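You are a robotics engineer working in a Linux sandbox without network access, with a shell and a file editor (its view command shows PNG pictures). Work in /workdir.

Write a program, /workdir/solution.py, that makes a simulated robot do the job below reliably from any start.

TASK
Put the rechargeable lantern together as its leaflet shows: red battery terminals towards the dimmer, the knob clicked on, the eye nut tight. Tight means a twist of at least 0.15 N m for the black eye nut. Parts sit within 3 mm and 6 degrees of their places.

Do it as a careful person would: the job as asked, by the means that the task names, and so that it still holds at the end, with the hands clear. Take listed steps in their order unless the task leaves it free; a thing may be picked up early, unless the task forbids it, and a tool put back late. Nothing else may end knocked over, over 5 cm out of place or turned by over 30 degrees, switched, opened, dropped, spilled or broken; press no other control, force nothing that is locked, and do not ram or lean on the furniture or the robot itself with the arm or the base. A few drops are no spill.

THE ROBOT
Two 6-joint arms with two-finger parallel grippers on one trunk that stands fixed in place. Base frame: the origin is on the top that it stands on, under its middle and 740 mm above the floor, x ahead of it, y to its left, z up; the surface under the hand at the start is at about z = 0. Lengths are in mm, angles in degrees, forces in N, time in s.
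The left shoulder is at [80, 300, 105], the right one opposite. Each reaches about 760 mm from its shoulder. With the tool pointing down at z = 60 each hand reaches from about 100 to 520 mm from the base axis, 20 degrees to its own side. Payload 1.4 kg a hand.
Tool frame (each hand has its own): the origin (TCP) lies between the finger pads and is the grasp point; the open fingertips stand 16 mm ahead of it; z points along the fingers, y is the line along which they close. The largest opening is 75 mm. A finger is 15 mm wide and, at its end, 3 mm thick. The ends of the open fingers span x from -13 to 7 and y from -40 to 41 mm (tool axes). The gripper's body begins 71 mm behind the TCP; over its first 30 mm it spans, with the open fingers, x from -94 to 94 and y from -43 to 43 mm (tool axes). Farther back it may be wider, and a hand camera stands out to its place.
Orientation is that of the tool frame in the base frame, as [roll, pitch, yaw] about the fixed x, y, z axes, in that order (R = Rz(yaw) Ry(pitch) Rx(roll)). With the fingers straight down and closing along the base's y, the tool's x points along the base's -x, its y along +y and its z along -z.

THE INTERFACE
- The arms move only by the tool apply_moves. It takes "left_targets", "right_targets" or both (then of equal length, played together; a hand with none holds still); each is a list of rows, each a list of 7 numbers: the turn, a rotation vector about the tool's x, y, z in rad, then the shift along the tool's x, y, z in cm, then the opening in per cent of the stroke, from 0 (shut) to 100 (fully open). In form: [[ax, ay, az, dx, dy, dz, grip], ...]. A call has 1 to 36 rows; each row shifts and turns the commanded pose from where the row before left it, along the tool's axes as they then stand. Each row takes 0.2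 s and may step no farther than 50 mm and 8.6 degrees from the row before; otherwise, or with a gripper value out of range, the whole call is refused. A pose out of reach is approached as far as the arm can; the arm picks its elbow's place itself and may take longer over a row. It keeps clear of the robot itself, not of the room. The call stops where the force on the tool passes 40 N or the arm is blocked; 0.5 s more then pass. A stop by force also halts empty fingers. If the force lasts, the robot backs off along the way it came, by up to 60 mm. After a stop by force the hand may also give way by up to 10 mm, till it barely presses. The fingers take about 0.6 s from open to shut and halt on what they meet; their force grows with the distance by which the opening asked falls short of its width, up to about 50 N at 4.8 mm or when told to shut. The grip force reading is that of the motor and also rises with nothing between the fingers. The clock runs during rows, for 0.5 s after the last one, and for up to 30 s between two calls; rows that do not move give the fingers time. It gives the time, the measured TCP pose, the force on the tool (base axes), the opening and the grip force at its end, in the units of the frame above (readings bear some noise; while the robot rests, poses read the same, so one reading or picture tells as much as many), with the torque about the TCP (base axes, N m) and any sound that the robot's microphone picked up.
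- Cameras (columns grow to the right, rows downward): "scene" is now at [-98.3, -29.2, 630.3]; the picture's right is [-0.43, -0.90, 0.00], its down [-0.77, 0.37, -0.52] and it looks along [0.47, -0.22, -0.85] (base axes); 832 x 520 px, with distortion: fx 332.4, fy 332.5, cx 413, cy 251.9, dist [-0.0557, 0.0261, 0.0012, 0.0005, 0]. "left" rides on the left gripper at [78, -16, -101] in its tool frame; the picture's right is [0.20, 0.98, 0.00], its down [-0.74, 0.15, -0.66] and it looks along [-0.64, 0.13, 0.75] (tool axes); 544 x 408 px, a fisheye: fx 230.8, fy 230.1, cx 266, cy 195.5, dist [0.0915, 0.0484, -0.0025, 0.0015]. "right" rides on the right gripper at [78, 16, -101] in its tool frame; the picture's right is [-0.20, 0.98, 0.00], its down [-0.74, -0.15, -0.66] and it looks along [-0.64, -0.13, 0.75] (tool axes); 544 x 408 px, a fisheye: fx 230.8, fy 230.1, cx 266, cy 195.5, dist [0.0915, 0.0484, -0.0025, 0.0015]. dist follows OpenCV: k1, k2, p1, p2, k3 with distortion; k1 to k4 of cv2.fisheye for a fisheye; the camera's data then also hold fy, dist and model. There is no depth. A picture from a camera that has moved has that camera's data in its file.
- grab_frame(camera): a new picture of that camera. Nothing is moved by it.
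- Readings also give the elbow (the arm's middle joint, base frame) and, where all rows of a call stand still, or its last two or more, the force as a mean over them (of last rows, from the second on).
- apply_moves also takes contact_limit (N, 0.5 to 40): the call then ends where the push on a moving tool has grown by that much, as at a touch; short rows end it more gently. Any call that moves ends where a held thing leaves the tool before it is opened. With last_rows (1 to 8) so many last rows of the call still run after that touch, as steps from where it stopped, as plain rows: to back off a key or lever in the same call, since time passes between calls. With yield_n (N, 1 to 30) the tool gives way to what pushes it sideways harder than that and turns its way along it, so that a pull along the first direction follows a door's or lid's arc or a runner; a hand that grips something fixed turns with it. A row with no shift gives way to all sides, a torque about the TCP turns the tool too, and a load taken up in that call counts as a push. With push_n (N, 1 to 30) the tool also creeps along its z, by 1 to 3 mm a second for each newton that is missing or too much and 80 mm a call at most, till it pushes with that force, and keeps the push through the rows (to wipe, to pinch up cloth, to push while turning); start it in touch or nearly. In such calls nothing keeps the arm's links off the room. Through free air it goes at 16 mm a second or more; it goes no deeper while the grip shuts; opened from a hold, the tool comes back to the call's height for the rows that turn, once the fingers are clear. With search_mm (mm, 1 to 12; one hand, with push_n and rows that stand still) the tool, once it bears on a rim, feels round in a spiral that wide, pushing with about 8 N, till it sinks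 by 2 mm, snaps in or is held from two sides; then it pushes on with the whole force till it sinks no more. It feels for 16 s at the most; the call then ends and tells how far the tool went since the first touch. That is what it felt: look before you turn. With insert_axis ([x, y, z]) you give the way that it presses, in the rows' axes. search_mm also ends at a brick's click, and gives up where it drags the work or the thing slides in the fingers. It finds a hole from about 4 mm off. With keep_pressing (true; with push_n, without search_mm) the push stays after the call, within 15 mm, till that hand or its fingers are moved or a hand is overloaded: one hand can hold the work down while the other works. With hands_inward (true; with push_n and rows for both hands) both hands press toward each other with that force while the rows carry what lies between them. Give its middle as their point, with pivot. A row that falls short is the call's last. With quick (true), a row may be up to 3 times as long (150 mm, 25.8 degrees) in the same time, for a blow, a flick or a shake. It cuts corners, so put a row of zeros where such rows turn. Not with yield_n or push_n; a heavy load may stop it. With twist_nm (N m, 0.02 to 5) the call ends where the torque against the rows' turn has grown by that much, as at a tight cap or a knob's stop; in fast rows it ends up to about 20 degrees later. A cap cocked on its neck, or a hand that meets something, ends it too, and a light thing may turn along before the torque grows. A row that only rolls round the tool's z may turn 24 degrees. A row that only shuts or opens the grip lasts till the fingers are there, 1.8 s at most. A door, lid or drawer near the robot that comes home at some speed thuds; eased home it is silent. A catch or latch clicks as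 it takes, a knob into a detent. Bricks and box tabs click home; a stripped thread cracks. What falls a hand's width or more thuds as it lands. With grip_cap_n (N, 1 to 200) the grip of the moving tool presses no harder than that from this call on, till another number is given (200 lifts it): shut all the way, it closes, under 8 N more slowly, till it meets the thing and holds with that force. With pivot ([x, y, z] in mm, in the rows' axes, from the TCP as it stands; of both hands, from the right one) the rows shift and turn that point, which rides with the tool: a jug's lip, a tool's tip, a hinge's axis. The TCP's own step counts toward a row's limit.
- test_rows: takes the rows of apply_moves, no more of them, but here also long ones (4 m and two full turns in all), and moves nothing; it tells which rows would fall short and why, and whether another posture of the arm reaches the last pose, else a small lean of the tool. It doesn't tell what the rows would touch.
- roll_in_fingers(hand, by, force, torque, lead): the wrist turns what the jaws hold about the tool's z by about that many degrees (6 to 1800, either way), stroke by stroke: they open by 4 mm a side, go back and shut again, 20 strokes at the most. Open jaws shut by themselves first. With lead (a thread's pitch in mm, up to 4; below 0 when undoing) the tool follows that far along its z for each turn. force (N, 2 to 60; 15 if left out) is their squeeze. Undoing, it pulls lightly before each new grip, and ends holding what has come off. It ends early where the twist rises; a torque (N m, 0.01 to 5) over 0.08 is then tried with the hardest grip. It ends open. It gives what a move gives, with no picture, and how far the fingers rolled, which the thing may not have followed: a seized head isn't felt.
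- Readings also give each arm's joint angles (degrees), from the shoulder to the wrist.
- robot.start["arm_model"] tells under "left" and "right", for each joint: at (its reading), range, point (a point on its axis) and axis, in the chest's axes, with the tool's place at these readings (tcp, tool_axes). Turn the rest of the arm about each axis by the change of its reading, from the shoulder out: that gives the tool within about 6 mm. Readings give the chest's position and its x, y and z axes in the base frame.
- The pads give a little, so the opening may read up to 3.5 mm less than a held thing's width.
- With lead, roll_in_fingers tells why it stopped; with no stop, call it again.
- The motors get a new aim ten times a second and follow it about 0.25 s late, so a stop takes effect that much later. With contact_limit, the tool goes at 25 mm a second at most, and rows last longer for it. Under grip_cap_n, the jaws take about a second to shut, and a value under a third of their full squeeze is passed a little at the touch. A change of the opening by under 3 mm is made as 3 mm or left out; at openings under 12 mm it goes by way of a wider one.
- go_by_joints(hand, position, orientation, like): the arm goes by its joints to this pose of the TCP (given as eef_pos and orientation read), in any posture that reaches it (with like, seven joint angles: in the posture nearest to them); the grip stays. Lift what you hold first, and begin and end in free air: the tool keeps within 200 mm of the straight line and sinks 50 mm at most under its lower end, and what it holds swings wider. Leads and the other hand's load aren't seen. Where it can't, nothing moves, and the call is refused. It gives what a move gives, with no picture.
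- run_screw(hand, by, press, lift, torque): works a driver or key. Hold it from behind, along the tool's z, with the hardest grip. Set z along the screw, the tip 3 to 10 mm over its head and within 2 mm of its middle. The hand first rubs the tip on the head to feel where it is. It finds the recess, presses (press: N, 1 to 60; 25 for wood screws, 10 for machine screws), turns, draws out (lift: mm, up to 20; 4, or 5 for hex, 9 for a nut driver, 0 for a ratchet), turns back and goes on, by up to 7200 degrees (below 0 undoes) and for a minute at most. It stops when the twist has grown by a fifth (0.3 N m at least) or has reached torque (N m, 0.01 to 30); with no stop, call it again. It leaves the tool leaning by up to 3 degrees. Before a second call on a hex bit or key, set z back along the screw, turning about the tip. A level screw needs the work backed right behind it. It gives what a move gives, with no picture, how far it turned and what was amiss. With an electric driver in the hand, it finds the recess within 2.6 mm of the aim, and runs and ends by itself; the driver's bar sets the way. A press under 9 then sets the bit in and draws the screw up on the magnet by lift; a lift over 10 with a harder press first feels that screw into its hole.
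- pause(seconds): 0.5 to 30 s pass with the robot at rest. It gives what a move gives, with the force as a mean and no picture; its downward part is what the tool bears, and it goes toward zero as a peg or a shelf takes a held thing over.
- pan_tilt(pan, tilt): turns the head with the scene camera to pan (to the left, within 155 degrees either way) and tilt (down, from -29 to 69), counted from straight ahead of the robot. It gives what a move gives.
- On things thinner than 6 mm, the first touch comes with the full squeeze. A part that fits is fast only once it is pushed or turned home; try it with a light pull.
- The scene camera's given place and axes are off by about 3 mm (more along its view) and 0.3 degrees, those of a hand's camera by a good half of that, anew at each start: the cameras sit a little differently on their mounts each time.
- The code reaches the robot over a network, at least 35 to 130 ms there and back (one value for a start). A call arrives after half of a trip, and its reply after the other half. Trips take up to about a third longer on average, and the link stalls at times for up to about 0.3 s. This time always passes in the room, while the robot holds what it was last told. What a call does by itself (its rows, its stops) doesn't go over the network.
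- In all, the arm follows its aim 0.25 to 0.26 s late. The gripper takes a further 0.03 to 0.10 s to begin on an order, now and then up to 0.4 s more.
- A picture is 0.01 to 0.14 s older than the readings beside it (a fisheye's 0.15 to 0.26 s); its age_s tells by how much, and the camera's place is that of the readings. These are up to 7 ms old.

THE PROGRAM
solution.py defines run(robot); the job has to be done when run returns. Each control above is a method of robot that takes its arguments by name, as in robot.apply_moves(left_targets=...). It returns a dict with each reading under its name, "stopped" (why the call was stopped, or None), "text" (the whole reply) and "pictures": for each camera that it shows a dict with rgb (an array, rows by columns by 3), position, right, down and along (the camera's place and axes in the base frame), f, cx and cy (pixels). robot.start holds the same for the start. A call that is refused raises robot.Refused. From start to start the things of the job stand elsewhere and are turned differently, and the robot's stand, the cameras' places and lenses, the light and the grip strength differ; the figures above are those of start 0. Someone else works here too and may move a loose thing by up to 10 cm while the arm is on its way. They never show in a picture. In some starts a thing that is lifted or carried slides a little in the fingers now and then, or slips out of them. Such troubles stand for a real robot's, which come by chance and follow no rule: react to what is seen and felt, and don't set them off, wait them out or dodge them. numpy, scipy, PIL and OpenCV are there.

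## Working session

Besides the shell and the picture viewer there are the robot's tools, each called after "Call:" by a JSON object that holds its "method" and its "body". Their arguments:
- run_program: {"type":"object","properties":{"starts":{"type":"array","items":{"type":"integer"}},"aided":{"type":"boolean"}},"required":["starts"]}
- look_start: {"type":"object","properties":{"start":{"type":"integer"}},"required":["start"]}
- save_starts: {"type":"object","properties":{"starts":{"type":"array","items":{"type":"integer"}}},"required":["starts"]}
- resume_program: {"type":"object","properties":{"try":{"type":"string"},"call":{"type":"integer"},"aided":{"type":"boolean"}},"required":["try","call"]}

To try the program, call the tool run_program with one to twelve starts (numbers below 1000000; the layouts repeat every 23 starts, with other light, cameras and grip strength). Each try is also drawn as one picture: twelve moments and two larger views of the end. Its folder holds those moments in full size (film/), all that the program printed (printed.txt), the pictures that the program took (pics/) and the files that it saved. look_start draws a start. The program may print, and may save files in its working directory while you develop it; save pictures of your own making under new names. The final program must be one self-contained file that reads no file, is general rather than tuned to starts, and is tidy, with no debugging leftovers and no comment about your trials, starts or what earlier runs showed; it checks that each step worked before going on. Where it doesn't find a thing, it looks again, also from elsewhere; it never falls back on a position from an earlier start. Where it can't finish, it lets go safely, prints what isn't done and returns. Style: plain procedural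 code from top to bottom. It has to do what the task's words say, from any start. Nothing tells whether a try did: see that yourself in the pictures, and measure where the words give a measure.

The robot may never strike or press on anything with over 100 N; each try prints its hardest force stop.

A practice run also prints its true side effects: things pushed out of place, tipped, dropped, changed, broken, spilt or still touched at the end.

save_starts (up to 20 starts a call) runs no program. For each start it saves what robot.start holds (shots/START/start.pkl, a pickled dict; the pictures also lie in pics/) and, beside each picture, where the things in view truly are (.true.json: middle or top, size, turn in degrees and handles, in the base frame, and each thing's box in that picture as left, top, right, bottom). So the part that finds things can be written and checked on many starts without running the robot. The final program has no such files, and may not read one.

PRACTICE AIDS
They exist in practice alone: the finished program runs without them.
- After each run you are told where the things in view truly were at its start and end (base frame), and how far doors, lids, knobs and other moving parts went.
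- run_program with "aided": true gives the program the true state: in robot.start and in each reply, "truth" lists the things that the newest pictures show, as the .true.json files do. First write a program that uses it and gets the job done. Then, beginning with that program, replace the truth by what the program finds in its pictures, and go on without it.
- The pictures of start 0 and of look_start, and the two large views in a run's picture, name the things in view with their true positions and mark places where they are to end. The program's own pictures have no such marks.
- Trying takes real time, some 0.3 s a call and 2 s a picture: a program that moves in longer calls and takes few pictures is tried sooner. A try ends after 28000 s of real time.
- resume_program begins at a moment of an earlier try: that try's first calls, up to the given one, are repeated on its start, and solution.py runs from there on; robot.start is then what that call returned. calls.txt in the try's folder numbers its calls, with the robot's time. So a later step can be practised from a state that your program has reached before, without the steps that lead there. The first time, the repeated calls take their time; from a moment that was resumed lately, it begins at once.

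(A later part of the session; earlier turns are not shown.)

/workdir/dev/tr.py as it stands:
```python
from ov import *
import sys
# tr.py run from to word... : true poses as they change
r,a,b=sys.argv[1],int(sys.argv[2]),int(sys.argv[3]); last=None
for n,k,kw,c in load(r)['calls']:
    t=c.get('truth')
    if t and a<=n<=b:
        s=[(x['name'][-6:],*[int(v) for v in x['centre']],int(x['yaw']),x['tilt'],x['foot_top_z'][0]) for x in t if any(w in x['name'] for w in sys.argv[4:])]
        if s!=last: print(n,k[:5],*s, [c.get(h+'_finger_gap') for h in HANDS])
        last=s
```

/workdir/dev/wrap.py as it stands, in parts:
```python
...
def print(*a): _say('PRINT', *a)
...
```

```bash
cd /workdir/dev; python3 tr.py 20_66 128 140 battery | cut -c1-150; python3 tr.py 20_66 162 175 battery| cut -c1-150;  python3 tr.py 20_48 154 165 battery| cut -c1-150; python3 tr.py 20_48 990 1000 battery deck knob switch base| cut -c1-350; python3 tr.py 20_65 196 210 battery | cut -c1-150; python3 tr.py 20_56 83 91 battery | cut -c1-150
```

```text
128 apply ('attery', 233, -247, 17, -47, 0, 0.0) ('attery', 312, -387, 32, -71, 1, 14.0) [49.5, 27.5]
129 apply ('attery', 233, -247, 17, -47, 0, 0.0) ('attery', 309, -385, 33, -71, 1, 15.0) [49.5, 27.5]
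130 apply ('attery', 233, -247, 17, -47, 0, 0.0) ('attery', 311, -387, 32, -71, 1, 14.0) [49.5, 27.5]
131 apply ('attery', 233, -247, 17, -47, 0, 0.0) ('attery', 310, -386, 33, -71, 1, 16.0) [49.5, 27.5]
132 apply ('attery', 233, -247, 17, -47, 0, 0.0) ('attery', 310, -385, 30, -70, 1, 12.0) [49.5, 27.5]
133 apply ('attery', 233, -247, 17, -47, 0, 0.0) ('attery', 309, -385, 28, -70, 1, 11.0) [49.5, 27.5]
134 apply ('attery', 233, -247, 17, -47, 0, 0.0) ('attery', 309, -385, 27, -70, 1, 9.0) [49.5, 27.5]
135 apply ('attery', 233, -247, 17, -47, 0, 0.0) ('attery', 310, -385, 24, -70, 1, 6.0) [49.5, 27.5]
162 grab_ ('attery', 292, -337, 35, -71, 1, 17.0) ('attery', 310, -385, 24, -70, 1, 6.0) [None, None]
163 apply ('attery', 292, -336, 35, -71, 0, 18.0) ('attery', 310, -385, 24, -70, 1, 6.0) [21.6, 27.5]
164 apply ('attery', 293, -336, 31, -71, 1, 14.0) ('attery', 310, -385, 24, -70, 1, 6.0) [21.6, 27.5]
165 apply ('attery', 292, -336, 30, -71, 1, 12.0) ('attery', 310, -385, 24, -70, 1, 6.0) [21.6, 27.5]
166 apply ('attery', 292, -336, 28, -71, 0, 10.0) ('attery', 310, -385, 24, -70, 1, 6.0) [21.6, 27.5]
167 apply ('attery', 292, -336, 27, -71, 0, 10.0) ('attery', 310, -385, 24, -70, 1, 6.0) [21.6, 27.5]
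168 apply ('attery', 292, -336, 24, -71, 0, 6.0) ('attery', 310, -385, 24, -70, 1, 6.0) [21.6, 27.5]
154 apply ('attery', 402, -179, 35, -138, 0, 18.0) ('attery', 364, -214, 23, -138, 1, 5.0) [21.7, 75.0]
155 apply ('attery', 403, -179, 34, -138, 0, 17.0) ('attery', 364, -214, 23, -138, 1, 5.0) [21.7, 75.0]
156 apply ('attery', 402, -179, 30, -138, 0, 13.0) ('attery', 364, -214, 23, -138, 1, 5.0) [21.7, 75.0]
157 apply ('attery', 402, -179, 28, -138, 0, 11.0) ('attery', 364, -214, 23, -137, 1, 5.0) [21.7, 75.0]
158 apply ('attery', 402, -179, 27, -138, 0, 10.0) ('attery', 364, -214, 23, -137, 1, 5.0) [21.7, 75.0]
159 apply ('attery', 402, -180, 24, -138, 0, 7.0) ('attery', 364, -214, 23, -137, 1, 5.0) [21.7, 75.0]
990 apply ('n base', 383, -200, 79, -140, 0, 0.0) ('attery', 405, -186, 24, -140, 0, 7.0) ('attery', 365, -219, 23, -139, 1, 5.0) ('switch', 358, -171, 31, -140, 0, 4.0) ('n deck', 382, -200, 42, -139, 0, 24.0) ('r knob', 358, -171, 56, -8, 0, 48.0) [38.1, 64.8]
992 apply ('n base', 383, -200, 79, -140, 0, 0.0) ('attery', 405, -186, 24, -140, 0, 7.0) ('attery', 365, -219, 23, -140, 1, 5.0) ('switch', 358, -171, 31, -140, 0, 4.0) ('n deck', 382, -200, 42, -139, 0, 24.0) ('r knob', 358, -171, 56, -8, 0, 48.0) [26.7, 64.8]
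993 apply ('n base', 381, -202, 79, -144, 0, 0.0) ('attery', 404, -189, 24, -144, 0, 7.0) ('attery', 362, -220, 23, -143, 1, 5.0) ('switch', 358, -172, 31, -144, 0, 4.0) ('n deck', 380, -202, 41, -142, 0, 24.0) ('r knob', 358, -172, 55, -12, 0, 48.0) [26.4, 64.8]
994 apply ('n base', 381, -202, 79, -144, 0, 0.0) ('attery', 404, -189, 24, -144, 0, 7.0) ('attery', 362, -220, 23, -143, 1, 5.0) ('switch', 358, -172, 31, -144, 0, 4.0) ('n deck', 380, -202, 41, -142, 0, 24.0) ('r knob', 358, -172, 56, -12, 0, 48.0) [26.4, 64.8]
995 apply ('n base', 381, -202, 79, -144, 0, 0.0) ('attery', 404, -189, 24, -144, 0, 7.0) ('attery', 362, -220, 23, -143, 1, 5.0) ('switch', 358, -172, 31, -144, 0, 4.0) ('n deck', 380, -202, 42, -142, 0, 24.0) ('r knob', 358, -172, 56, -12, 0, 48.0) [37.5, 64.8]
196 apply ('attery', 227, -49, 31, 91, 2, 13.0) ('attery', 368, 632, 17, -77, 0, 0.0) [21.6, 64.5]
198 apply ('attery', 227, -49, 34, 91, 2, 16.0) ('attery', 368, 632, 17, -77, 0, 0.0) [21.6, 64.5]
199 apply ('attery', 227, -50, 31, 91, 2, 13.0) ('attery', 368, 632, 17, -77, 0, 0.0) [21.6, 64.5]
200 apply ('attery', 227, -49, 32, 91, 2, 14.0) ('attery', 368, 632, 17, -77, 0, 0.0) [21.6, 64.5]
201 apply ('attery', 228, -47, 29, 91, 2, 11.0) ('attery', 368, 632, 17, -77, 0, 0.0) [21.6, 64.5]
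202 apply ('attery', 227, -47, 27, 91, 2, 10.0) ('attery', 368, 632, 17, -77, 0, 0.0) [21.6, 64.5]
203 apply ('attery', 228, -47, 22, 91, 2, 4.0) ('attery', 368, 632, 17, -77, 0, 0.0) [21.6, 64.5]
204 apply ('attery', 228, -48, 22, 91, 2, 4.0) ('attery', 368, 632, 17, -77, 0, 0.0) [21.6, 64.5]
83 apply ('attery', 45, 160, 17, 7, 0, 0.0) ('attery', 344, -430, 29, 60, 1, 11.0) [49.6, 75.0]
84 apply ('attery', 45, 160, 17, 7, 0, 0.0) ('attery', 344, -430, 27, 60, 1, 9.0) [49.6, 75.0]
85 apply ('attery', 45, 160, 17, 7, 0, 0.0) ('attery', 345, -431, 27, 60, 0, 9.0) [49.6, 75.0]
86 apply ('attery', 45, 160, 17, 7, 0, 0.0) ('attery', 345, -431, 23, 60, 0, 5.0) [49.6, 75.0]
87 apply ('attery', 45, 160, 17, 7, 0, 0.0) ('attery', 344, -431, 22, 60, 0, 5.0) [49.6, 75.0]
```

```bash
cd /workdir/dev; python3 tr.py 20_48 341 1000 deck base switch | awk '{$NF="";$(NF-1)="";print}' | python3 -c "
import sys,re
last=None
for l in sys.stdin:
    m=re.findall(r\"\('(.*?)', (-?\d+), (-?\d+), (-?\d+), (-?\d+), (\d+)\",l)
    k=[(x[0],x[4],x[5]) for x in m]
    if k!=last and len(k)==3: print(l.split()[0],k)
    last=k" | awk 'NR%3==1' | head -30; echo; python3 tr.py 20_47 470 790 deck base switch nut | tail -4 | cut -c1-220;  python3 tr.py 20_47 470 480 deck base switch | tail -1 | cut -c1-220
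```

```text
341 [('n base', '-139', '0'), ('switch', '-139', '5'), ('n deck', '-131', '0')]
371 [('n base', '-138', '0'), ('switch', '-138', '0'), ('n deck', '-135', '0')]
374 [('n base', '-138', '0'), ('switch', '-139', '0'), ('n deck', '-136', '0')]
545 [('n base', '-139', '0'), ('switch', '-139', '0'), ('n deck', '-136', '0')]
585 [('n base', '-139', '0'), ('switch', '-139', '0'), ('n deck', '-136', '0')]
640 [('n base', '-138', '0'), ('switch', '-138', '0'), ('n deck', '-137', '0')]
868 [('n base', '-140', '0'), ('switch', '-140', '0'), ('n deck', '-138', '0')]

766 apply ('n base', 329, -147, 79, -40, 0, 0.0) ('switch', 304, -176, 31, -40, 0, 4.0) ('n deck', 329, -147, 42, -40, 0, 24.0) ('ye nut', 329, -147, 167, 49, 0, 152.0) [26.0, 43.2]
772 apply ('n base', 328, -147, 79, -40, 0, 0.0) ('switch', 304, -176, 31, -40, 0, 4.0) ('n deck', 329, -147, 41, -40, 0, 24.0) ('ye nut', 328, -147, 167, 36, 0, 152.0) [26.0, 43.2]
773 apply ('n base', 329, -147, 79, -41, 0, 0.0) ('switch', 304, -176, 31, -41, 0, 4.0) ('n deck', 329, -147, 41, -41, 0, 24.0) ('ye nut', 329, -147, 167, 25, 0, 152.0) [26.2, 43.2]
775 apply ('n base', 329, -147, 79, -41, 0, 0.0) ('switch', 304, -176, 31, -41, 0, 4.0) ('n deck', 329, -147, 42, -41, 0, 24.0) ('ye nut', 329, -147, 167, 25, 0, 152.0) [38.2, 43.2]
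470 apply ('n base', 329, -145, 79, -38, 0, 0.0) ('switch', 305, -175, 31, -38, 0, 4.0) ('n deck', 328, -145, 42, -38, 0, 24.0) [26.5, 43.2]
```

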